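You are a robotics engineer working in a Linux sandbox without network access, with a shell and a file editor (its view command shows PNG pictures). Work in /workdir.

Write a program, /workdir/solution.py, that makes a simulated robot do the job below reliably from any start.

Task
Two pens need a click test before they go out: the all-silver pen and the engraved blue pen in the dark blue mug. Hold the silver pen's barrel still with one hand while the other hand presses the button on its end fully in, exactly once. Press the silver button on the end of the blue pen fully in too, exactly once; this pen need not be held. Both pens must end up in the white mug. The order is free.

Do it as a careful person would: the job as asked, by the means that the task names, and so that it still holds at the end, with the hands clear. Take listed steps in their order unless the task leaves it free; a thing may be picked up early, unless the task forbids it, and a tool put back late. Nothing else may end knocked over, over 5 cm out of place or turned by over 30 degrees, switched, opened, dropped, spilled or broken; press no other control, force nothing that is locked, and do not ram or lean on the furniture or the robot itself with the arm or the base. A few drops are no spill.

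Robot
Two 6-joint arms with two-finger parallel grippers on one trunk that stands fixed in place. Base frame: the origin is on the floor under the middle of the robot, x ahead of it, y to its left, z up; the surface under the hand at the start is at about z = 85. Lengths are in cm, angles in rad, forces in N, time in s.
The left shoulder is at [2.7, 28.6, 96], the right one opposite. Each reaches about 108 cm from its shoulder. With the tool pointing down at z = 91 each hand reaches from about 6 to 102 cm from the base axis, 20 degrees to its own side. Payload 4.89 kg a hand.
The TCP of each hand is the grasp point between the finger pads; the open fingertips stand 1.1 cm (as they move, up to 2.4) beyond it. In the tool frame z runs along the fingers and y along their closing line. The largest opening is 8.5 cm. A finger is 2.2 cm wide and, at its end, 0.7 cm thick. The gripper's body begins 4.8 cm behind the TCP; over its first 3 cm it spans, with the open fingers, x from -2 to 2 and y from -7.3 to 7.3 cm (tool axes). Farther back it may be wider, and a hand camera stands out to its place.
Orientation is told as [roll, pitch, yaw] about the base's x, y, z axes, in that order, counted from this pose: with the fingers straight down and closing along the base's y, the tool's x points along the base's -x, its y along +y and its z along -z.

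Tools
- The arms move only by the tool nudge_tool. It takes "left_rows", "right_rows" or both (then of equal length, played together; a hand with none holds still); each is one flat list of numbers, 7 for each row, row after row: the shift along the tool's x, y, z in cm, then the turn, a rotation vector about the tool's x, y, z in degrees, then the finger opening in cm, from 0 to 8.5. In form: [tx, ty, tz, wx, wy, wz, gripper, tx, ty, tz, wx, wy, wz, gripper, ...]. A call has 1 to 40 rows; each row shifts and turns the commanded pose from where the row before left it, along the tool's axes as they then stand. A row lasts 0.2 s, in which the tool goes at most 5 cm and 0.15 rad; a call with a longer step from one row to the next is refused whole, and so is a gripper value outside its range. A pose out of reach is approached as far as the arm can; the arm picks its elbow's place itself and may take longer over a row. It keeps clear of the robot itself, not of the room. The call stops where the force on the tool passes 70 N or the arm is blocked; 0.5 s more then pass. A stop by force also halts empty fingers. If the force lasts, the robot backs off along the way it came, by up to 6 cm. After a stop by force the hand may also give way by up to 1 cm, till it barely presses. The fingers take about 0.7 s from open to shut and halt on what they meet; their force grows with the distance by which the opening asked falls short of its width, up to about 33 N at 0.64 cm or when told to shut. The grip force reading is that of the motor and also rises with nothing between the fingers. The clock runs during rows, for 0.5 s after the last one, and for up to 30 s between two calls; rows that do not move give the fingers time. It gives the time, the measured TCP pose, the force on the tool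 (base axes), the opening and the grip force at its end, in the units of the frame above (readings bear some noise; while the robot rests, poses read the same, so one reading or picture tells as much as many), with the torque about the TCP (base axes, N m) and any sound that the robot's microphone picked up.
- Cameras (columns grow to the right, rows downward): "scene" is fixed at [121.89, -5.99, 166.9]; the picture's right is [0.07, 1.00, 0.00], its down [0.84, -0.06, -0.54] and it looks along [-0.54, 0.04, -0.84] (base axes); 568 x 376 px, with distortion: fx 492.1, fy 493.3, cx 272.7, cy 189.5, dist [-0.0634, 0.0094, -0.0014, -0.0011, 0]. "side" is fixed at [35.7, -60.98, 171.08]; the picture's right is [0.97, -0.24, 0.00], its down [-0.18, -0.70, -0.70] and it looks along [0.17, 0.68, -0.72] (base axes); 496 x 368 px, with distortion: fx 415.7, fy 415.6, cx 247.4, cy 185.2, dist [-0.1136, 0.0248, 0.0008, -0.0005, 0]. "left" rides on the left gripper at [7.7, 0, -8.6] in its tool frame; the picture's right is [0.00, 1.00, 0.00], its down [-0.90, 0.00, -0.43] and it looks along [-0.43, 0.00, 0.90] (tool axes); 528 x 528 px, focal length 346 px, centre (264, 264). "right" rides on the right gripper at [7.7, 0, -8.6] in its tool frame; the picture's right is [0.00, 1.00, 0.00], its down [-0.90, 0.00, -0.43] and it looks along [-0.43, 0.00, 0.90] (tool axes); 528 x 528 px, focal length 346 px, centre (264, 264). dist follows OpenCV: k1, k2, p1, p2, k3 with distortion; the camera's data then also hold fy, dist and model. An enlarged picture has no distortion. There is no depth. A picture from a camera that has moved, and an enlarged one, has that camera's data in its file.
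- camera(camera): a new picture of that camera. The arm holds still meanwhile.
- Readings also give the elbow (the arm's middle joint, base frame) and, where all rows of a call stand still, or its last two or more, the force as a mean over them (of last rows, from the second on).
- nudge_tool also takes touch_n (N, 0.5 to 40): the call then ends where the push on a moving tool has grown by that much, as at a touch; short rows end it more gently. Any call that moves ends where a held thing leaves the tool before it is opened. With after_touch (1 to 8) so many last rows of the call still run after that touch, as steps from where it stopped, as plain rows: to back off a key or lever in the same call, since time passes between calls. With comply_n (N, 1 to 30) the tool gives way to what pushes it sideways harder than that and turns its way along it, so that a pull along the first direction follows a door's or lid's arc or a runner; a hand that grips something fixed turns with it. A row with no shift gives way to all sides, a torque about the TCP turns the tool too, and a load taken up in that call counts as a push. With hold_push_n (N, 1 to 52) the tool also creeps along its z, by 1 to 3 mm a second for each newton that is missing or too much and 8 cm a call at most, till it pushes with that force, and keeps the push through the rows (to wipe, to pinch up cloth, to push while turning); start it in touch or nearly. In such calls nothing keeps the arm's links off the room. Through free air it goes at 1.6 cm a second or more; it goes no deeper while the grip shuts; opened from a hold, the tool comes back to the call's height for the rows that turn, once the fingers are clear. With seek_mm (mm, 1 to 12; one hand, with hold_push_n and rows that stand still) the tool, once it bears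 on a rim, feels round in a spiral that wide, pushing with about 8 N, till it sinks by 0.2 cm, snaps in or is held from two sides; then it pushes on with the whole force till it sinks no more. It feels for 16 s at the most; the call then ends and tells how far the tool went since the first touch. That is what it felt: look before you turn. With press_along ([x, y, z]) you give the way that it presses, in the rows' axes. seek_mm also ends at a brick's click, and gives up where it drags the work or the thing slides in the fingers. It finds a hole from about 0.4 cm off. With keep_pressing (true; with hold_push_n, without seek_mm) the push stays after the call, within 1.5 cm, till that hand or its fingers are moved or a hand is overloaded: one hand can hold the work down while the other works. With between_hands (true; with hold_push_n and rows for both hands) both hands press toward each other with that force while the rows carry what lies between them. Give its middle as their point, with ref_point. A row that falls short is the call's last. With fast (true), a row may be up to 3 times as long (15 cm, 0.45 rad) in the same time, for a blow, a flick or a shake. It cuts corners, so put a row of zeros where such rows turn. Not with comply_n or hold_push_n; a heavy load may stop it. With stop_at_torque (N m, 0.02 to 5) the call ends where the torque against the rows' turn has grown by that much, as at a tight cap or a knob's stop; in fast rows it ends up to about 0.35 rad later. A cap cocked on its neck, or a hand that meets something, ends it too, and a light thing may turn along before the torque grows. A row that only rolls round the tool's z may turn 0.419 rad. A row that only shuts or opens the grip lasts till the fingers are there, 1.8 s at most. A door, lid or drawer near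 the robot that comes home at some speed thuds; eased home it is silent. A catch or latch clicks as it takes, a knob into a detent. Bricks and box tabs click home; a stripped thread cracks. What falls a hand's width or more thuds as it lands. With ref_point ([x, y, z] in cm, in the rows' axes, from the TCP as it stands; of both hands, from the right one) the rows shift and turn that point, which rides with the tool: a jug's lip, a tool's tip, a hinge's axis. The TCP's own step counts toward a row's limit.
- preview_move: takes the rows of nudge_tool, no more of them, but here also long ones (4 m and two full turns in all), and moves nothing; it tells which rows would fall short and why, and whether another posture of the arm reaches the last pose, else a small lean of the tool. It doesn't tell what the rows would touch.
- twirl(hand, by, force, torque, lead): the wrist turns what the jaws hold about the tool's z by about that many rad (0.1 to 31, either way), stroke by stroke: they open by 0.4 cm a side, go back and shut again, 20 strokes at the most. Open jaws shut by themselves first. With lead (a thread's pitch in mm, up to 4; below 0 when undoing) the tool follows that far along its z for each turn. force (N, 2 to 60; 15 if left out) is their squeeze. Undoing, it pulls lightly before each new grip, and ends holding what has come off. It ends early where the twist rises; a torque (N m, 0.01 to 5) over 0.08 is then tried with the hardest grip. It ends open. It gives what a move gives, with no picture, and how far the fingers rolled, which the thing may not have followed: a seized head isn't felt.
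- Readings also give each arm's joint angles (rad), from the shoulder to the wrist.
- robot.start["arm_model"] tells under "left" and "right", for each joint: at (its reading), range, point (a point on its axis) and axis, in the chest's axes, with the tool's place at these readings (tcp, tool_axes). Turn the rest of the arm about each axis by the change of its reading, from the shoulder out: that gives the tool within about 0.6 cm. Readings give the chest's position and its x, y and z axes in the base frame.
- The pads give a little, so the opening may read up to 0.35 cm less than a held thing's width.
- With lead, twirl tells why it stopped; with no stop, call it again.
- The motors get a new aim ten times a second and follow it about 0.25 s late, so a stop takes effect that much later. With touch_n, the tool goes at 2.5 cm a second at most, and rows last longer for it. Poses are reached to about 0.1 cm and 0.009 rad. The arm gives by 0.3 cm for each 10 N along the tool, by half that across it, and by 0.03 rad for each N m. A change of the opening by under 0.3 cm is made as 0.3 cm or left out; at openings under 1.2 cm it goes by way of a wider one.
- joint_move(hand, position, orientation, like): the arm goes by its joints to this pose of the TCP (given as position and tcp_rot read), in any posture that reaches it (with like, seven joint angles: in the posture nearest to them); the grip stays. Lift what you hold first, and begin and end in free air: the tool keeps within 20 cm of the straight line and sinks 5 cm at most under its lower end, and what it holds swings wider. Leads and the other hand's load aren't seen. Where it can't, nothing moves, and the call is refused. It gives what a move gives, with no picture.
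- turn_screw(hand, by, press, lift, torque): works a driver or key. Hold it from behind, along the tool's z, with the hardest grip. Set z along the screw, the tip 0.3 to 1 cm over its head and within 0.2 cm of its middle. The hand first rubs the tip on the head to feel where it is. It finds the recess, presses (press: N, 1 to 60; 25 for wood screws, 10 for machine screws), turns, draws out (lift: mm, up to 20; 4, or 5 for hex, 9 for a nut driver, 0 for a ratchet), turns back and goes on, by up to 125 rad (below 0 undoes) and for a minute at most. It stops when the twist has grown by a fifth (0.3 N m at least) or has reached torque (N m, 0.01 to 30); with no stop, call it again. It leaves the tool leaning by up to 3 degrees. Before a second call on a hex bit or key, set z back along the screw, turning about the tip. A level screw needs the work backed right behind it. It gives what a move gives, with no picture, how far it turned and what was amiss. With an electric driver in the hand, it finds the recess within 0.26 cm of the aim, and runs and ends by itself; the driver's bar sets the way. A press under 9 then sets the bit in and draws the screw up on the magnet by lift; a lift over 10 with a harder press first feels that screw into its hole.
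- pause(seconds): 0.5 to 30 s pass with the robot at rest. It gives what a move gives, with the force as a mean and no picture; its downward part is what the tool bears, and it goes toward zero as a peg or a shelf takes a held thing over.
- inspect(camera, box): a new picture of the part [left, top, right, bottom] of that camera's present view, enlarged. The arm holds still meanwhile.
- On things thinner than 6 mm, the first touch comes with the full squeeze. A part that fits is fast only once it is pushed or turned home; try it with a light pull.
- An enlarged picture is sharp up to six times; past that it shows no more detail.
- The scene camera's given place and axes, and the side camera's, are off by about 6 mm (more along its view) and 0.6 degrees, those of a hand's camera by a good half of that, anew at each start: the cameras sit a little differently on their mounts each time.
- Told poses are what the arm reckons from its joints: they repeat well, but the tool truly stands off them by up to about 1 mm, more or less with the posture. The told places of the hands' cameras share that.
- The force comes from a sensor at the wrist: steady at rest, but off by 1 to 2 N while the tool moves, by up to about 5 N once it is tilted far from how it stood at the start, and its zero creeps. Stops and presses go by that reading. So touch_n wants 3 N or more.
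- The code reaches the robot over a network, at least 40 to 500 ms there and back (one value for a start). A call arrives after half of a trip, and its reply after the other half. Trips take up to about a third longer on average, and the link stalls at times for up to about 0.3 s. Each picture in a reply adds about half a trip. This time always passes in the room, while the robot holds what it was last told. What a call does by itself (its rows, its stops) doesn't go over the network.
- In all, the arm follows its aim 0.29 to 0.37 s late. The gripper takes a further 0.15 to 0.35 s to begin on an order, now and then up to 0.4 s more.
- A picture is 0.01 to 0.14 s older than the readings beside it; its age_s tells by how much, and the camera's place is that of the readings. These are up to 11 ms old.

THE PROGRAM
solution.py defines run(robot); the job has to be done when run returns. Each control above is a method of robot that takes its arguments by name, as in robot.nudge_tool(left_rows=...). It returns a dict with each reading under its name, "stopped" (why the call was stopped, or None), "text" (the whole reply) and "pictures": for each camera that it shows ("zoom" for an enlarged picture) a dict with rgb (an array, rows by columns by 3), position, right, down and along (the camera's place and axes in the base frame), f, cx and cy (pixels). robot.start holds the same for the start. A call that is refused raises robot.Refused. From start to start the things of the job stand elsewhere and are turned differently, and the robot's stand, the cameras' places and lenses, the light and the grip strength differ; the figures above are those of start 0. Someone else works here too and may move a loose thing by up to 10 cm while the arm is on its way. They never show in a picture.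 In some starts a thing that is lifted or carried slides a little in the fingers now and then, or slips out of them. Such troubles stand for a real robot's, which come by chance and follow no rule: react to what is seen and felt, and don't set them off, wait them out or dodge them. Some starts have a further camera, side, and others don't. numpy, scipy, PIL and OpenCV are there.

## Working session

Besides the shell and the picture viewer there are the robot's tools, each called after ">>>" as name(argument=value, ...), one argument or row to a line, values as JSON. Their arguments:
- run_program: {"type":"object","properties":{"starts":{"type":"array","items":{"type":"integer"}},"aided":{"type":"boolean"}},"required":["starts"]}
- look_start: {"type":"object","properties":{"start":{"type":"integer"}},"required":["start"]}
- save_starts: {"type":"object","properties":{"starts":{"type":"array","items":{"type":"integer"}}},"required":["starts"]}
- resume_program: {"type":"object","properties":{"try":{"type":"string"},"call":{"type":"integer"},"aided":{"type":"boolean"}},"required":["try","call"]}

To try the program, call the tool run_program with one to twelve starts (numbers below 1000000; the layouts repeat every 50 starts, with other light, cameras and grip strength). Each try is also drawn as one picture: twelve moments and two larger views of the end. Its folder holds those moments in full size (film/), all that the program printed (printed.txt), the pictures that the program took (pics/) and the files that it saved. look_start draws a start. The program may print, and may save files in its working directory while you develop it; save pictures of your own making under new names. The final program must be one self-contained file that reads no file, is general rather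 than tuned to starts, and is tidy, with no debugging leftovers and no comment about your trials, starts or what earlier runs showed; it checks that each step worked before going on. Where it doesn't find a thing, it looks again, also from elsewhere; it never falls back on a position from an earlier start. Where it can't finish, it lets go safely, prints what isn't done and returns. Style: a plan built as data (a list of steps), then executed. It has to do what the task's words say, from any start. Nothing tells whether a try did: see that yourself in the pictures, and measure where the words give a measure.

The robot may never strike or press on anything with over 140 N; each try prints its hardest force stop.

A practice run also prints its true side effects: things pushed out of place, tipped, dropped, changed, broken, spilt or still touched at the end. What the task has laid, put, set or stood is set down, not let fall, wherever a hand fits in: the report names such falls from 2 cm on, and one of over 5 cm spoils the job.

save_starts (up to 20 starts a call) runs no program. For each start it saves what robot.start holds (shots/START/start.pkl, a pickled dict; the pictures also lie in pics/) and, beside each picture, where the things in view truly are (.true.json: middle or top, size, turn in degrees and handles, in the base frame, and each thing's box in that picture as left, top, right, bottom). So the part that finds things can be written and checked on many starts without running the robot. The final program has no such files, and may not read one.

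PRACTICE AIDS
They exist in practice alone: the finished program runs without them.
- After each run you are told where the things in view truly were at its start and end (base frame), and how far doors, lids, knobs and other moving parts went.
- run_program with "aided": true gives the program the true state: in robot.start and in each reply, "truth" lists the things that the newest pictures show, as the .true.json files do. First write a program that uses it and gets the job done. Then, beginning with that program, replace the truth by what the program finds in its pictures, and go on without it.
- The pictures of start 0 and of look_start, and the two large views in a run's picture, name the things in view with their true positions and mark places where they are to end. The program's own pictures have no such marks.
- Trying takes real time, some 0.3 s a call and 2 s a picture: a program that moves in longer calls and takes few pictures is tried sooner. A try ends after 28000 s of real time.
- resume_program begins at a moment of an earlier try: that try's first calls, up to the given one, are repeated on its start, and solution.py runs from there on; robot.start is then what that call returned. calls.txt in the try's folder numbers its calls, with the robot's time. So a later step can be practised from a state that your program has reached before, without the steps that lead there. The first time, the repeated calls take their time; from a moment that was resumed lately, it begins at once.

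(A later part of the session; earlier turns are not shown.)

```bash
cd /workdir/dev; wc -l p*.py; cat p0_head.py p1_kin.py
```

```text
   13 p0_head.py
  136 p1_kin.py
  155 p2_room.py
  165 p3_view.py
  224 p4_rig.py
  314 p5_find.py
  448 p6_job.py
 1455 total
from collections import namedtuple
from contextlib import contextmanager
from copy import copy
from typing import NamedTuple

import cv2
import numpy as np
from scipy import ndimage
from scipy.optimize import least_squares
from scipy.sparse.csgraph import dijkstra
from scipy.spatial.transform import Rotation


# ---------------------------------------------------------------- geometry and arm model

UP = np.array([0.0, 0.0, 1.0])
DOWNWARD = np.diag([-1.0, 1.0, -1.0])
OTHER = {"left": "right", "right": "left"}
MIRROR = {"right": np.ones(3), "left": np.array([1.0, -1.0, 1.0])}
BASE = np.array([6.0, -42.0, 96.0])
UPPER, FORE, SIDE, LINK, TOOL = 42.5, 39.2, 13.4, 10.0, 24.2
JOINT_LOW = np.array([-1.2, -1.0, 0.22, -0.9, 0.35, -2.93])
JOINT_HIGH = np.array([1.5, 1.8, 2.7, 4.6, 2.75, 2.93])
FINGER_TIP, FINGER_HALF, FINGER_THICK = 2.4, 1.1, 0.7
WIDE = 8.5
ARM_BALLS, OWN_BALLS = 21, 15


def unit(v):
    v = np.asarray(v, float)
    return v / np.linalg.norm(v, axis=-1, keepdims=True)


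def dot(a, b):
    return (np.asarray(a, float) * b).sum(-1, keepdims=True)


def heading(turn, dip=0.0):
    """Unit vectors from compass angles and dips under the horizon, in degrees."""
    t, d = np.broadcast_arrays(np.radians(turn), np.radians(dip))
    return np.stack([np.cos(t) * np.cos(d), np.sin(t) * np.cos(d), -np.sin(d)], axis=-1)


def compass(v):
    return np.degrees(np.arctan2(v[1], v[0]))


def aim(z, x_hint):
    """Axes (columns) with z as given and x toward the hint; for a tool, the fingers and the camera's side."""
    z = unit(z)
    x = unit(x_hint - z * dot(x_hint, z))
    return np.stack(np.broadcast_arrays(x, np.cross(z, x), z), axis=-1)


def grid(*ranges):
    return np.stack(np.meshgrid(*ranges, indexing="ij"), axis=-1).reshape(-1, len(ranges))


def rolled(axes, degrees):
    """Axes turned about their own z."""
    return axes @ Rotation.from_rotvec(np.radians(degrees)[..., None] * UP).as_matrix()


def chain(q):
    """Side axis, elbow, wrist, wrist link, TCP and tool axes of the right arm, for rows of joint angles."""
    q = np.atleast_2d(q).T[..., None]
    out = np.hstack([np.cos(q[0]), np.sin(q[0]), 0 * q[0]])
    side = np.cross(UP, out)
    pitch = q[1] + q[2]
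    elbow = BASE + UPPER * (out * np.sin(q[1]) + UP * np.cos(q[1]))
    wrist = elbow + FORE * (out * np.sin(pitch) + UP * np.cos(pitch))
    link = out * np.cos(pitch - q[3]) - UP * np.sin(pitch - q[3])
    z = side * np.cos(q[4]) - np.cross(link, side) * np.sin(q[4])
    x = -link * np.cos(q[5]) - np.cross(z, link) * np.sin(q[5])
    tcp = wrist + SIDE * side + LINK * link + TOOL * z
    return side, elbow, wrist, link, tcp, np.stack([x, np.cross(z, x), z], axis=-1)


def forward(hand, q):
    m = MIRROR[hand]
    tcp, axes = chain(q)[4:]
    return tcp * m, axes * np.outer(m, m)


def inverse(hand, places, axes):
    """Elbow-up joint angles for rows of poses; a row is NaN where the pose is out of reach."""
    m = MIRROR[hand]
    axes = np.reshape(axes, (-1, 3, 3)) * np.outer(m, m)
    x, z = axes[..., 0], axes[..., 2]
    c = np.atleast_2d(places) * m - TOOL * z - BASE
    with np.errstate(invalid="ignore", divide="ignore"):
        pan = np.arctan2(c[:, 1], c[:, 0]) - np.arcsin(SIDE / np.hypot(c[:, 0], c[:, 1]))
        out = np.column_stack([np.cos(pan), np.sin(pan), 0 * pan])
        side = np.cross(UP, out)
        link = unit(np.cross(z, side))
        wrist = c - LINK * link
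        far, high = (wrist * out).sum(1), wrist[:, 2]
        bend = np.arccos((far ** 2 + high ** 2 - UPPER ** 2 - FORE ** 2) / (2 * UPPER * FORE))
        lift = np.arctan2(far, high) - np.arctan2(FORE * np.sin(bend), UPPER + FORE * np.cos(bend))
        nod = lift + bend + np.pi / 2 - np.arctan2((link * out).sum(1), link[:, 2])
        roll = np.arctan2(-(x * np.cross(z, link)).sum(1), -(x * link).sum(1))
        q = np.column_stack([pan, lift, bend, (nod + 1.4) % (2 * np.pi) - 1.4, np.arccos((z * side).sum(1)), roll])
    q[~((q > JOINT_LOW) & (q < JOINT_HIGH)).all(1)] = np.nan
    return q


def fingertip(opening):
    return FINGER_TIP - 1.3 * (opening / WIDE) ** 2


def hand_balls(opening):
    """Balls (x, y, z, radius) that cover the wrist, camera and gripper; the last four are the fingers."""
    half = opening / 2
    balls = [(0, 0, z, 4.8) for z in (-26.5, -22, -18)] + [(0, 0, z, 4.2) for z in (-14.5, -11)]
    balls += [(0, 0, -7, 2.9), (8.3, 0, -10, 2.6), (5, 0, -11, 2.0)]
    for s in (-1, 1):
        balls += [(0, s * (3.6 + half * 0.45), -6, 2.2), (0, s * (2.0 + half * 0.8), -3, 1.8)]
    balls += [(0, s * (half + 0.4), fingertip(opening) - z, 1.1) for s in (-1, 1) for z in (3, 1.1)]
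    return np.array(balls, float)


def snug_balls(opening):
    """The hand's balls with a closer fit round the fingers, to tell what they hide from a camera."""
    pads = grid((-0.7, 0, 0.7), (opening / 2 + 0.45,), fingertip(opening) - np.arange(0.4, 3.7, 0.6), (0.5,))
    links = grid((0,), (opening / 2 + 0.9,), fingertip(opening) - np.arange(1.2, 5, 0.9), (0.8,))
    return np.vstack([hand_balls(opening)[:-4], pads, links, pads * [1, -1, 1, 1], links * [1, -1, 1, 1]])


def arm_balls(hand, q, tool_balls):
    """Centres (pose, ball, xyz) and radii of balls that cover the arm and the given balls of its tool."""
    side, elbow, wrist, link, tcp, axes = chain(q)
    m = MIRROR[hand]
    parts = [(BASE + 13.8 * side + t * (elbow - BASE), 6.4) for t in np.linspace(0.2, 1, 6)]
    parts += [(elbow + d * side, 6.6) for d in (1.5, 8, 16)]
    parts += [(elbow + 0.7 * side + t * (wrist - elbow), 4.6) for t in np.linspace(0.15, 0.9, 8)]
    parts += [(wrist + d * side, 5.0) for d in (-2, 5)] + [(wrist + SIDE * side + d * link, 5.0) for d in (-2.5, 3)]
    tool = tcp[:, None] + np.einsum("nij,bj->nbi", axes, tool_balls[:, :3] * m)
    centres = np.concatenate([np.stack([c for c, _ in parts], axis=1), tool], axis=1)
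    return centres * m, np.concatenate([[r for _, r in parts], tool_balls[:, 3]])


def rows_through(places, axes, opening):
    """Rows for nudge_tool that lead through these poses, starting from the first."""
    back = np.transpose(axes[:-1], (0, 2, 1))
    shifts = np.einsum("nij,nj->ni", back, np.diff(places, axis=0))
    turns = np.degrees(Rotation.from_matrix(back @ axes[1:]).as_rotvec())
    return np.column_stack([shifts, turns, np.full(len(shifts), opening)])
```

```bash
cd /workdir/dev; cat p2_room.py p3_view.py
```

```text
# ---------------------------------------------------------------- the room and paths through it

BENCH = 85.0
LAMP_HEIGHT = 1.9
Mug = namedtuple("Mug", "outer inner height base bottom")
MUGS = {"white": Mug(3.95, 3.57, 9.45, 3.95, 0.75), "blue": Mug(4.05, 3.65, 10.4, 3.55, 0.55)}
HANDLE = 3.9
PEN_LENGTH, PEN_RADIUS, BUTTON = 13.75, 0.5, 1.05
# Fixed parts of the laser cell as boxes (low corner, high corner), from the spot on the bench under its red lamp.
FURNITURE = np.array([
    [(-49, -69.5, -6), (60.5, 99.5, 0)],            # bench
    [(-17.5, -58.5, 0), (-13.5, 11.5, 2)],          # sill
    [(-22, 10.5, 0), (-12.5, 15.5, 120)],           # left door post
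    [(-22.5, 5.5, 33), (-13.5, 11.5, 55)],          # door switch
    [(-13.5, 3.5, 0), (-1.5, 13.5, 120)],           # left corner post
    [(-1.5, 3.5, 26), (22.5, 10.5, 120)],           # side hatch
    [(15.5, 3, 0), (60.5, 13.5, 120)],              # left wall
    [(-27.5, -73.5, 0), (-20.5, -61.5, 95)],        # open door, outer part
    [(-22.5, -69.5, 0), (-12.5, -56.5, 95)],        # open door, hinge part
    [(-13.5, -63.5, 0), (60.5, -55, 95)],           # right wall
    [(-12, -56.5, 43.5), (40.5, -6.5, 70)],         # beams and laser head
    [(-12.5, -56.5, 37), (7.5, -53.5, 60)],         # beam bracket
    [(-24.5, -35.5, 60), (-14.5, 11.5, 120)],       # raised front door
    [(-6.5, -55.5, 0), (5.5, -41.5, 8)],            # hoses
    [(6.5, -48.5, 0), (29.5, -38, 5)],              # rail
    [(-5, -18.6, 0), (-1.5, -11.3, 2.8)],           # rests on the pen fixture
    [(-4.5, -2.5, 0), (2, 2.5, 4.5)],               # lamp
    [(-23.5, 15.5, 0), (-2.5, 99.5, 4)],            # pen tray and desk things
    [(0.5, 15.5, 0), (25.5, 66.5, 36)],             # control box
    [(-7.3, -23.7, 0), (0.6, -6.4, 0.7)],           # pen fixture
    [(17.6, -24, 0), (33.5, 1.5, 2.4)],             # tooling block
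], float)
PLATFORMS = FURNITURE[-2:]
MAST = np.array([[(-9, -7, 70), (9, 7, 150)], [(-10, -11, 145), (13, 11, 175)], [(-12, -56, 60), (18, 56, 81)]], float)


def box_gaps(points, boxes):
    d = np.abs(points[..., None, :] - boxes.mean(1)) - (boxes[:, 1] - boxes[:, 0]) / 2
    return (np.linalg.norm(np.maximum(d, 0), axis=-1) + np.minimum(d.max(-1), 0)).min(-1)


def ball_gaps(centres, radii, others, other_radii):
    """Gap (pose, ball) from each ball to the nearest of the others."""
    return (np.linalg.norm(centres[:, :, None] - others[:, None], axis=-1) - other_radii).min(-1) - radii


def can_gaps(points, foot, radius, height):
    out = np.linalg.norm(points[..., :2] - foot[:2], axis=-1) - radius
    over = points[..., 2] - foot[2] - height
    return np.hypot(np.maximum(out, 0), np.maximum(over, 0)) + np.minimum(np.maximum(out, over), 0)


def wall_gaps(points, name, foot):
    """Distance of each point from a mug's wall."""
    outer, inner, height = MUGS[name][:3]
    out = np.abs(np.linalg.norm(points[..., :2] - foot[:2], axis=-1) - (outer + inner) / 2) - (outer - inner) / 2
    return np.hypot(np.maximum(out, 0), np.maximum(points[..., 2] - foot[2] - height, 0))


class Pen(NamedTuple):
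    """The end of a pen's button, the way from there toward its tip, and the mug that it stands in."""
    end: np.ndarray
    way: np.ndarray
    mug: str = None

    def at(self, distance):
        return self.end + distance * self.way

    def moved(self, place, axes):
        """This pen, told in a tool's frame, in the base frame."""
        return Pen(place + axes @ self.end, axes @ self.way)

    def seen_from(self, place, axes):
        return Pen((self.end - place) @ axes, self.way @ axes)

    def gaps(self, points):
        along = np.clip((points - self.end) @ self.way, 0, PEN_LENGTH)
        return np.linalg.norm(points - self.at(along[..., None]), axis=-1) - PEN_RADIUS


class Room:
    """What the arms must keep clear of: the furniture, once the cell is found, and the mugs."""

    def __init__(self):
        self.origin = None
        self.axes = np.eye(3)
        self.mugs = {}
        self.filled = {"blue"}

    def local(self, points):
        return (points - self.origin) @ self.axes

    def world(self, points):
        return np.asarray(points, float) @ self.axes.T + self.origin

    def ground(self, spots):
        """Height of what a pen would lie on at these spots (x, y)."""
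        spots = ((spots - self.origin[:2]) @ self.axes[:2, :2])[:, None]
        over = ((spots > PLATFORMS[:, 0, :2]) & (spots < PLATFORMS[:, 1, :2])).all(-1)
        return BENCH + (over * PLATFORMS[:, 1, 2]).max(-1)

    def gaps(self, points, close=False):
        """Distance of each point from the nearest obstacle; unless close, a filled mug counts with its pens."""
        gaps = box_gaps(points, MAST)
        if self.origin is None:
            return np.minimum(gaps, np.minimum(points[..., 2] - BENCH - 14, 56 - points[..., 0]))
        gaps = np.minimum(gaps, box_gaps(self.local(points), FURNITURE))
        for name, foot in self.mugs.items():
            outer, _, height = MUGS[name][:3]
            pens = name in self.filled and not close
            gaps = np.minimum(gaps, can_gaps(points, foot, outer + 1.5 * pens, height + 3 * pens))
            gaps = np.minimum(gaps, can_gaps(points, foot, outer + HANDLE, height - 1.2))
        return gaps


def joint_distance(a, b):
    return np.linalg.norm((a - b) * [3, 3, 2, 1.2, 1.2, 0.6], axis=-1)


def find_route(clearance, start, goal, margin, hints):
    """Joint-space corners of a short path that keeps the margin (a lazy roadmap with these hints), or None."""
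    ends = np.array([start, goal])
    at_ends = clearance(ends) - 0.3

    def spare(q):
        return clearance(q) - np.minimum(margin, (at_ends + 4 * joint_distance(q[:, None], ends)).min(1))

    def free(a, b):
        return spare(np.linspace(a, b, int(joint_distance(a, b) / 0.07) + 2)).min() >= 0

    if free(start, goal):
        return [start, goal]
    rng = np.random.default_rng(0)
    for spread in (0.15, 0.3, 0.5):
        mix = np.clip(rng.uniform(-0.2, 1.2, (500, 1)), 0, 1)
        nodes = np.clip(start + mix * (goal - start) + rng.normal(0, spread, (500, 6)), JOINT_LOW, JOINT_HIGH)
        nodes = np.vstack([hints, nodes])
        nodes = np.vstack([ends, nodes[spare(nodes) > 0.2][:120]])
        cost = joint_distance(nodes[:, None], nodes) + 0.15
        checked = set()
        for _ in range(250):
            before = dijkstra(cost, indices=0, return_predecessors=True)[1]
            if before[1] < 0:
                break
            path = [1]
            while path[-1] != 0:
                path.append(before[path[-1]])
            for a, b in zip(path, path[1:]):
                if (a, b) not in checked and not free(nodes[a], nodes[b]):
                    cost[a, b] = cost[b, a] = 0
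                    break
                checked.add((a, b))
            else:
                return list(nodes[path[::-1]])
    return None
# ---------------------------------------------------------------- pictures

MOUNT = np.array([7.7, 0.0, -8.6])
NEAR, FLOOR, PAIR = 1.0, 0.015, 0.5
GAZE = np.array([-0.43, 0.0, 0.903])


class View:
    """One picture of a hand camera, in which outlines of known shapes can be scored."""

    def __init__(self, picture, position, robot_balls=(np.zeros((0, 3)), np.zeros(0))):
        self.rgb = np.asarray(picture["rgb"], np.float32)
        self.position = position
        self.axes = np.array([picture["right"], picture["down"], picture["along"]], float)
        self.f, self.centre = picture["f"], np.array([picture["cx"], picture["cy"]])
        self.depth = self.depth_to(*robot_balls)
        self.tensors = {}

    def depth_to(self, centres, radii):
        """How far each pixel sees before it meets one of these balls."""
        height, width = self.rgb.shape[:2]
        v, u = np.mgrid[2:height:4, 2:width:4]
        centres = centres - self.position
        distance = np.linalg.norm(centres, axis=1)
        around = distance > radii + 0.5
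        hit = self.rays(np.stack([u, v], axis=-1)) @ centres[around].T > np.sqrt((distance ** 2 - radii ** 2)[around])
        depth = np.where(hit, distance[around], 999).min(-1, initial=999).astype(np.float32)
        return cv2.resize(depth, (width, height), interpolation=cv2.INTER_NEAREST)

    def without(self, pen):
        """This view with a pen blanked out."""
        view = copy(self)
        blank = self.depth_to(pen.at(np.linspace(0.2, 12.5, 50)[:, None]), np.full(50, 0.62)) < 999
        view.depth, view.tensors = np.where(blank, 0, self.depth), {}
        return view

    def changes(self, before, offset):
        """What has changed since an earlier view from the same place, as seen from that place plus an offset."""
        view = copy(self)
        view.rgb = 120 * (self.rgb + 20) / (before.rgb + 20) - 20
        view.position, view.depth, view.tensors = self.position + offset, np.minimum(self.depth, before.depth), {}
        return view

    def rays(self, pixels):
        flat = (np.asarray(pixels, float) - self.centre) / self.f
        return unit(flat @ self.axes[:2] + self.axes[2])

    def on_level(self, pixels, z):
        rays = self.rays(pixels)
        return self.position + rays * (z - self.position[2]) / rays[..., 2:]

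    def project(self, points):
        local = (points - self.position) @ self.axes.T
        return local[..., :2] * self.f / np.maximum(local[..., 2:], 1e-3) + self.centre

    @staticmethod
    def sample(image, pixels):
        flat = np.clip(pixels.reshape(-1, 2) - 0.5, -9, 9000).astype(np.float32)
        padded = np.resize(flat, (len(flat) // 1024 + 1, 1024, 2))
        values = cv2.remap(image, padded, None, cv2.INTER_LINEAR)
        return values.reshape(-1, *image.shape[2:])[:len(flat)].reshape(pixels.shape[:-1] + image.shape[2:])

    def colour(self, points):
        return self.sample(self.rgb, self.project(points))

    def shows(self, points):
        return self.sample(self.depth, self.project(points)) > np.linalg.norm(points - self.position, axis=-1)

    def tensor(self, points, slack):
        """Edge strength (0 to 1) by doubled direction, and the free depth, blurred by slack cm at the points."""
        distance = np.linalg.norm(points.reshape(-1, 3)[::37].mean(0) - self.position)
        blur = 1.4 ** np.round(np.log(max(slack * self.f / distance, 0.9)) / np.log(1.4))
        if blur not in self.tensors:
            image = cv2.GaussianBlur(np.log(self.rgb + 20), (0, 0), blur)
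            gx, gy = (cv2.Sobel(image, cv2.CV_32F, *d, scale=blur / 8) for d in ((1, 0), (0, 1)))
            xx, yy, xy = (gx * gx).mean(2), (gy * gy).mean(2), (gx * gy).mean(2)
            size = np.sqrt(xx + yy) + 1e-6
            nearby = cv2.dilate(size, np.ones((2 * int(blur * NEAR + 0.5) + 1,) * 2))
            scale = 1 / (size * (nearby + FLOOR + 2 * np.median(size)))
            self.tensors[blur] = np.dstack([(xx - yy) * scale, 2 * xy * scale, self.depth]).astype(np.float32)
        return self.tensors[blur]

    def edges(self, points, tangents, slack):
        """How well edges run through the points along the tangents (within slack cm), and which points show."""
        pixels = self.project(points)
        way = self.project(points + 0.05 * tangents) - pixels
        dx, dy = way[..., 0], way[..., 1]
        t = self.sample(self.tensor(points, slack), pixels)
        support = (t[..., 0] * (dy * dy - dx * dx) - 2 * t[..., 1] * dx * dy) / (dx * dx + dy * dy + 1e-9)
        return support, t[..., 2] ** 2 > ((points - self.position) ** 2).sum(-1)


def match(views, outline, slack):
    """Mean edge support, per guess, of outline(view) = (points, tangents, weights, in sight).

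    Neighbouring points form pairs that count most when both have support. An edge at a point of negative weight
    counts against the guess. Parts out of sight count as a quarter of their weight without support."""
    support = weight = 0.0
    for view in views:
        points, tangents, weights, in_sight = outline(view)
        edges, free = view.edges(points, tangents, slack)
        free = free & in_sight
        partner = np.arange(edges.shape[-1]) ^ 1
        edges = np.where(free[:, partner], edges + PAIR * np.minimum(edges[:, partner] - edges, 0), edges)
        support = support + (np.where(weights < 0, np.maximum(edges, 0), edges) * free * weights).sum(-1)
        weight = weight + ((0.75 * free + 0.25) * np.maximum(weights, 0)).sum(-1)
    return support / (weight + 1e-6)


def climb(score, guess, spread, slack, finest):
    """Improves a guess by clouds of trials that shrink onto the best; score(trials, slack) rates them.

    Gives the guess and its rating."""
    rng = np.random.default_rng(0)
    guess, cloud = np.asarray(guess, float), np.diag(np.square(spread))
    for shrink in 0.85 ** np.arange(ROUNDS):
        trials = guess + rng.normal(size=(70 * len(guess), len(guess))) @ np.linalg.cholesky(cloud).T
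        trials[0] = guess
        best = trials[np.argsort(-score(trials, max(finest, slack * shrink)))[:4 * len(guess)]]
        cloud = KEEP * cloud + (1 - KEEP) * (best - guess).T @ (best - guess) / len(best)
        guess = best[:5].mean(0)
    return guess, float(score(guess[None], finest)[0])


ROUNDS, KEEP = 16, 0.4


def best_of(score, trials, spread, slack, finest, count=5):
    """Rates all trials coarsely and refines the best few that lie apart. Gives (guess, rating), best first."""
    ratings = np.concatenate([score(part, slack) for part in np.array_split(trials, len(trials) // 4000 + 1)])
    found = []
    while len(found) < count and ratings.max() > -1:
        top = trials[np.argmax(ratings)]
        ratings[(np.abs(trials - top) <= 4 * np.asarray(spread)).all(1)] = -1
        found.append(climb(score, top, spread, slack, finest))
    return sorted(found, key=lambda pair: -pair[1])


def segments(pairs, spacing):
    """Points and tangents along straight edges."""
    points, tangents = [], []
    for a, b in np.asarray(pairs, float):
        count = 2 * max(1, int(np.linalg.norm(b - a) / spacing / 2))
        points += list(a + (b - a) * (np.arange(count)[:, None] + 0.5) / count)
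        tangents += [unit(b - a)] * count
    return np.array(points), np.array(tangents)


def camera_mount(picture, axes, opening):
    """Where a hand camera really sits in the tool frame, from where the pads of its open fingers show."""
    near, far, root, pairs = FINGER_HALF, -1.0, -2.62, []
    for side in (-1, 1):
        pad, inner, outer = side * (opening / 2 + np.array([-0.015, 0.205, 0.685]))
        pairs += [((near, y, root), (near, y, 0.8)) for y in (inner, outer)]
        pairs += [((x, inner, z), (x, outer, z)) for x, z in ((near, root), (near, 0.8), (0.71, root))] * 3
        pairs += [((far, pad, root), (far, pad, 0.7)), ((-0.6, pad, 1.08), (0.7, pad, 1.08))]
    points, tangents = segments(pairs, 0.3)
    view = View(picture, np.zeros(3))

    def score(mounts, slack):
        moved = (points - mounts[:, None]) @ axes.T
        return match([view], lambda _: (moved, tangents @ axes.T, 1.0, True), slack)

    trials = MOUNT + grid(*[np.arange(-1.05, 1.1, 0.15)] * 3)
    return best_of(score, trials, [0.12] * 3, 0.1, 0.03, 2)[0]
```

```bash
cd /workdir/dev; cat p4_rig.py
```

```text
# ---------------------------------------------------------------- driving the robot

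PARKS = {"left": (36, 24, 120), "right": (38, -27, 120)}


class Trouble(Exception):
    """A step did not work out; the plan may try it again."""


class Rig:
    """The robot with its latest readings, moved along paths that keep clear of the room."""

    def __init__(self, robot):
        self.robot = robot
        self.state = robot.start
        self.room = Room()
        self.mount = {hand: MOUNT for hand in OTHER}
        self.opening = {hand: WIDE for hand in OTHER}
        self.held = None    # the pen in the right hand, in that tool's frame
        self.lost = None    # where a pen was when it slipped out
        self.clicks = 0

    def pose(self, hand):
        turn = Rotation.from_euler("xyz", self.state[hand + "_tcp_rot"]).as_matrix()
        return np.array(self.state[hand + "_position"], float), turn @ DOWNWARD

    def joints(self, hand):
        return np.delete(self.state[hand + "_joint angles"], 2)

    def force(self, hand):
        return np.array(self.state[hand + "_contact_force"], float)

    def width(self, hand):
        return self.state[hand + "_opening"]

    def load(self, hand):
        if hand == "left" or self.held is None:
            return np.zeros((0, 4))
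        return np.column_stack([self.held.at(np.linspace(0.3, PEN_LENGTH - 0.3, 9)[:, None]), np.full(9, 0.7)])

    def balls(self, hand, q=None, opening=None, loaded=True):
        tool = hand_balls(self.opening[hand] if opening is None else opening)
        return arm_balls(hand, self.joints(hand) if q is None else q, np.vstack([tool, self.load(hand)[:99 * loaded]]))

    def clearance(self, hand, q, opening=None, close=False, other=None):
        """Least gap of the arm for rows of joint angles, the other arm standing as it does or at other.

        For close work the fingers and their load are left out."""
        centres, radii = self.balls(hand, q, opening, not close)
        if close:
            centres, radii = centres[:, :-4], radii[:-4]
        arm, tool = slice(ARM_BALLS), slice(ARM_BALLS, None)
        others, other_radii = self.balls(OTHER[hand], other)
        gaps = [self.room.gaps(centres[:, arm]) - radii[arm], self.room.gaps(centres[:, tool], close) - radii[tool],
                ball_gaps(centres[:, tool], radii[tool], centres[:, :OWN_BALLS], radii[:OWN_BALLS]) + 1.5,
                ball_gaps(centres, radii, others, other_radii)]
        return np.nan_to_num(np.hstack(gaps).min(1), nan=-99)

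    def carry_clearance(self, hand, q):
        """Clearance that also keeps a load low, over the bench, and above any mug in front of the cell."""
        gaps, count = self.clearance(hand, q), len(self.load(hand))
        if count:
            x, y, z = np.moveaxis(self.room.local(self.balls(hand, q)[0][:, -count:]), -1, 0)
            limits = [x - FURNITURE[0, 0, 0] + 3, y - FURNITURE[0, 0, 1], 36 - z,
                      np.maximum(z - MUGS["white"].height, x - FURNITURE[1, 0, 0] + 2)]
            gaps = np.minimum(gaps, np.nan_to_num(np.hstack(limits).min(1), nan=-99))
        return gaps

    def send(self, hand, rows, **options):
        """Plays rows; gives the reason where the robot stopped early."""
        for first in range(0, len(rows), 40):
            flat = [float(v) for row in rows[first:first + 40] for v in row]
            self.state = self.robot.nudge_tool(**{hand + "_rows": flat}, **options)
            self.clicks += sum(line.count("click") for line in self.state["text"].splitlines()
                               if line.startswith("heard"))
            LOG(self, hand)
            if self.held is not None and self.width("right") < 0.3:
                self.lost, self.held = self.held.moved(*self.pose("right")), None
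                raise Trouble("the pen has slipped out of the fingers")
            if self.state["stopped"]:
                return self.state["stopped"]
        return None

    def grip(self, hand, opening):
        if opening != self.opening[hand]:
            self.opening[hand] = opening
            self.send(hand, [[0] * 6 + [opening]] * 2)

    def line(self, hand, place, axes=None, step=1.5, **options):
        """Straight move in steps of at most step cm; gives the reason where it stopped early."""
        start, start_axes = self.pose(hand)
        turn = Rotation.from_matrix(start_axes.T @ (start_axes if axes is None else axes)).as_rotvec()
        count = int(max(np.linalg.norm(place - start) / step, np.linalg.norm(turn) / 0.07)) + 1
        t = np.linspace(0, 1, count + 1)[:, None]
        rows = rows_through(start + t * (place - start), start_axes @ Rotation.from_rotvec(t * turn).as_matrix(),
                            self.opening[hand])
        return self.send(hand, rows, **options)

    def glide(self, hand, place, axes=None, step=1.5, **options):
        """Straight move that has to arrive."""
        stopped = self.line(hand, place, axes, step, **options)
        if stopped:
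            raise Trouble(stopped)

    def step(self, hand, shift):
        """A small shift followed by a short rest, so that the force is read standing still."""
        opening = self.opening[hand]
        stopped = self.send(hand, [[*shift @ self.pose(hand)[1], 0, 0, 0, opening]] + [[0] * 6 + [opening]] * 3)
        if stopped:
            raise Trouble(stopped)

    @contextmanager
    def returning(self, hand):
        """Takes the hand back to where it stands now, if what is done meanwhile goes wrong."""
        place, axes = self.pose(hand)
        try:
            yield
        except Trouble:
            self.line(hand, place, axes)
            raise

    def route(self, hand, goal, margin):
        """Corners of a clear path that, if it can, also stays above mugs that someone may have moved."""
        ends = np.array([self.joints(hand), goal])
        places, axes = forward(hand, ends)
        shifts = grid((0, -6, -12, -20, -30), (0,), (0, 5, 10))[1:]
        hints = inverse(hand, (places[:, None] + shifts).reshape(-1, 3), np.repeat(axes, len(shifts), axis=0))

        def lowest(q):
            centres, radii = self.balls(hand, q)
            return (centres[..., 2] - radii).min(1)

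        for gap, floor in ((margin, min(BENCH + 13, lowest(ends).min() - 1)), (margin / 2, 0)):
            corners = find_route(lambda q: np.minimum(self.carry_clearance(hand, q), lowest(q) - floor + gap),
                                 *ends, gap, hints[np.isfinite(hints[:, 0])])
            if corners is not None:
                return corners
        raise Trouble(f"no clear way for the {hand} arm")

    def travel(self, hand, goal):
        """Goes to these joint angles by a path that keeps clear."""
        if joint_distance(goal, self.joints(hand)) < 0.02:
            return
        corners = self.route(hand, goal, 2.0)
        for a, b in zip(corners, corners[1:]):
            rows = rows_through(*forward(hand, np.linspace(a, b, 21)), 0)
            size = max(np.linalg.norm(rows[:, :3], axis=1).max() / 4, np.linalg.norm(rows[:, 3:6], axis=1).max() / 7)
            t = np.linspace(0, 1, int(size * 20 * 1.3) + 3)[:, None]
            places, axes = forward(hand, a + (b - a) * (t - 0.3 * np.sin(2 * np.pi * t) / (2 * np.pi)))
            places[0], axes[0] = self.pose(hand)
            stopped = self.send(hand, rows_through(places, axes, self.opening[hand]))
            if stopped:
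                raise Trouble(stopped)

    def choose(self, hand, places, axes, costs=0.0, margin=2.0):
        """Index and joint angles of the best clear pose; low costs, short ways and wide gaps count as good."""
        q = inverse(hand, places, axes)
        costs = np.nan_to_num(costs + 0.2 * joint_distance(q, self.joints(hand)), nan=np.inf, posinf=np.inf)
        order = np.argsort(costs)[:np.isfinite(costs).sum()]
        for some in np.array_split(order, len(order) // 400 + 1) if len(order) else ():
            gaps = self.carry_clearance(hand, q[some])
            if gaps.max() > margin:
                best = some[np.argmin(np.where(gaps > margin, costs[some] - 0.2 * np.minimum(gaps, 4), np.inf))]
                return best, q[best]
        raise Trouble(f"no clear pose for the {hand} arm")

    def reach(self, hand, places, axes, costs=0.0, margin=2.0):
        """Travels to the best of these poses and gives its index."""
        best, q = self.choose(hand, places, axes, costs, margin)
        self.travel(hand, q)
        return best

    def workable(self, hand, places, axes, opening, margin=1.0, other=None):
        """A cost for each pose of close work: 0 where the arm reaches it and keeps clear, else infinite."""
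        q = inverse(hand, places, axes)
        costs = np.full(len(q), np.inf)
        reached = np.flatnonzero(np.isfinite(q[:, 0]))
        for some in np.array_split(reached, len(reached) // 400 + 1) if len(reached) else ():
            gaps = self.clearance(hand, q[some], opening, True, None if other is None else other[some])
            costs[some] = np.where(gaps > margin, 0, np.inf)
        return costs

    def park(self, hand):
        shifts = grid(*[(0, -5, 5, 10)] * 3)
        self.reach(hand, PARKS[hand] + shifts, np.tile(DOWNWARD, (len(shifts), 1, 1)), np.abs(shifts).sum(1))

    def frame(self, hand, target, span):
        """The part of the hand camera's picture that shows span cm round a target."""
        place, axes = self.pose(hand)
        whole = self.robot.start["pictures"][hand]
        size = np.array(whole["rgb"].shape[1::-1])
        x, y, z = ((target - place) @ axes - self.mount[hand]) @ aim(GAZE, (1, 0, 0))
        half = int(np.clip(whole["f"] * span / max(z, 1), 50, size.min() / 2))
        middle = np.clip(np.array([y, -x]) * whole["f"] / max(z, 1) + size / 2, half, size - half).astype(int)
        return [int(v) for v in (*(middle - half), *(middle + half))]

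    def view(self, hand, box=None, picture=None):
        """A picture of the hand's camera: the given one, a new one, or a new one of this part, enlarged."""
        if box is not None:
            picture = self.robot.inspect(camera=hand, box=box)["pictures"]["zoom"]
        elif picture is None:
            picture = self.robot.camera(camera=hand)["pictures"][hand]
        place, axes = self.pose(hand)
        centres, radii = zip(*(arm_balls(side, self.joints(side), snug_balls(self.width(side))) for side in OTHER))
        return View(picture, place + axes @ self.mount[hand], (np.hstack(centres)[0], np.hstack(radii)))

    def close_up(self, hand, target, span):
        return self.view(hand, self.frame(hand, target, span))

    def face(self, hand, target, distance, turn, dip):
        """Points the hand's camera at the target from about this distance, gazing about along (turn, dip)."""
        self.grip(hand, WIDE)
        scales, turns, dips, rolls = grid((1, 1.2, 1.5), (0, -10, 10, -20, 20, -35, 35, -55, 55, -80, 80),
                                          np.arange(-20, 31, 10), np.arange(0, 360, 30)).T
        gazes = heading(turn + turns, dip + dips)
        axes = rolled(aim(gazes, heading(turn + turns, dip + dips - 90)), rolls) @ aim(GAZE, (1, 0, 0)).T
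        eyes = target - distance * scales[:, None] * gazes
        costs = 4 * (scales - 1) + np.degrees(np.arccos(np.clip(gazes @ heading(turn, dip), -1, 1))) / 10
        sight = eyes[:, None] + np.linspace(0, 0.7, 8)[:, None] * (target - eyes)[:, None]
        blocked = np.minimum(self.room.gaps(sight, True), ball_gaps(sight, np.zeros(8), *self.balls(OTHER[hand])))
        places = eyes - axes @ self.mount[hand]
        self.reach(hand, places, axes, costs + 10 * (blocked.min(1) < 1) + np.abs(turns) / 100, 2.5)
```

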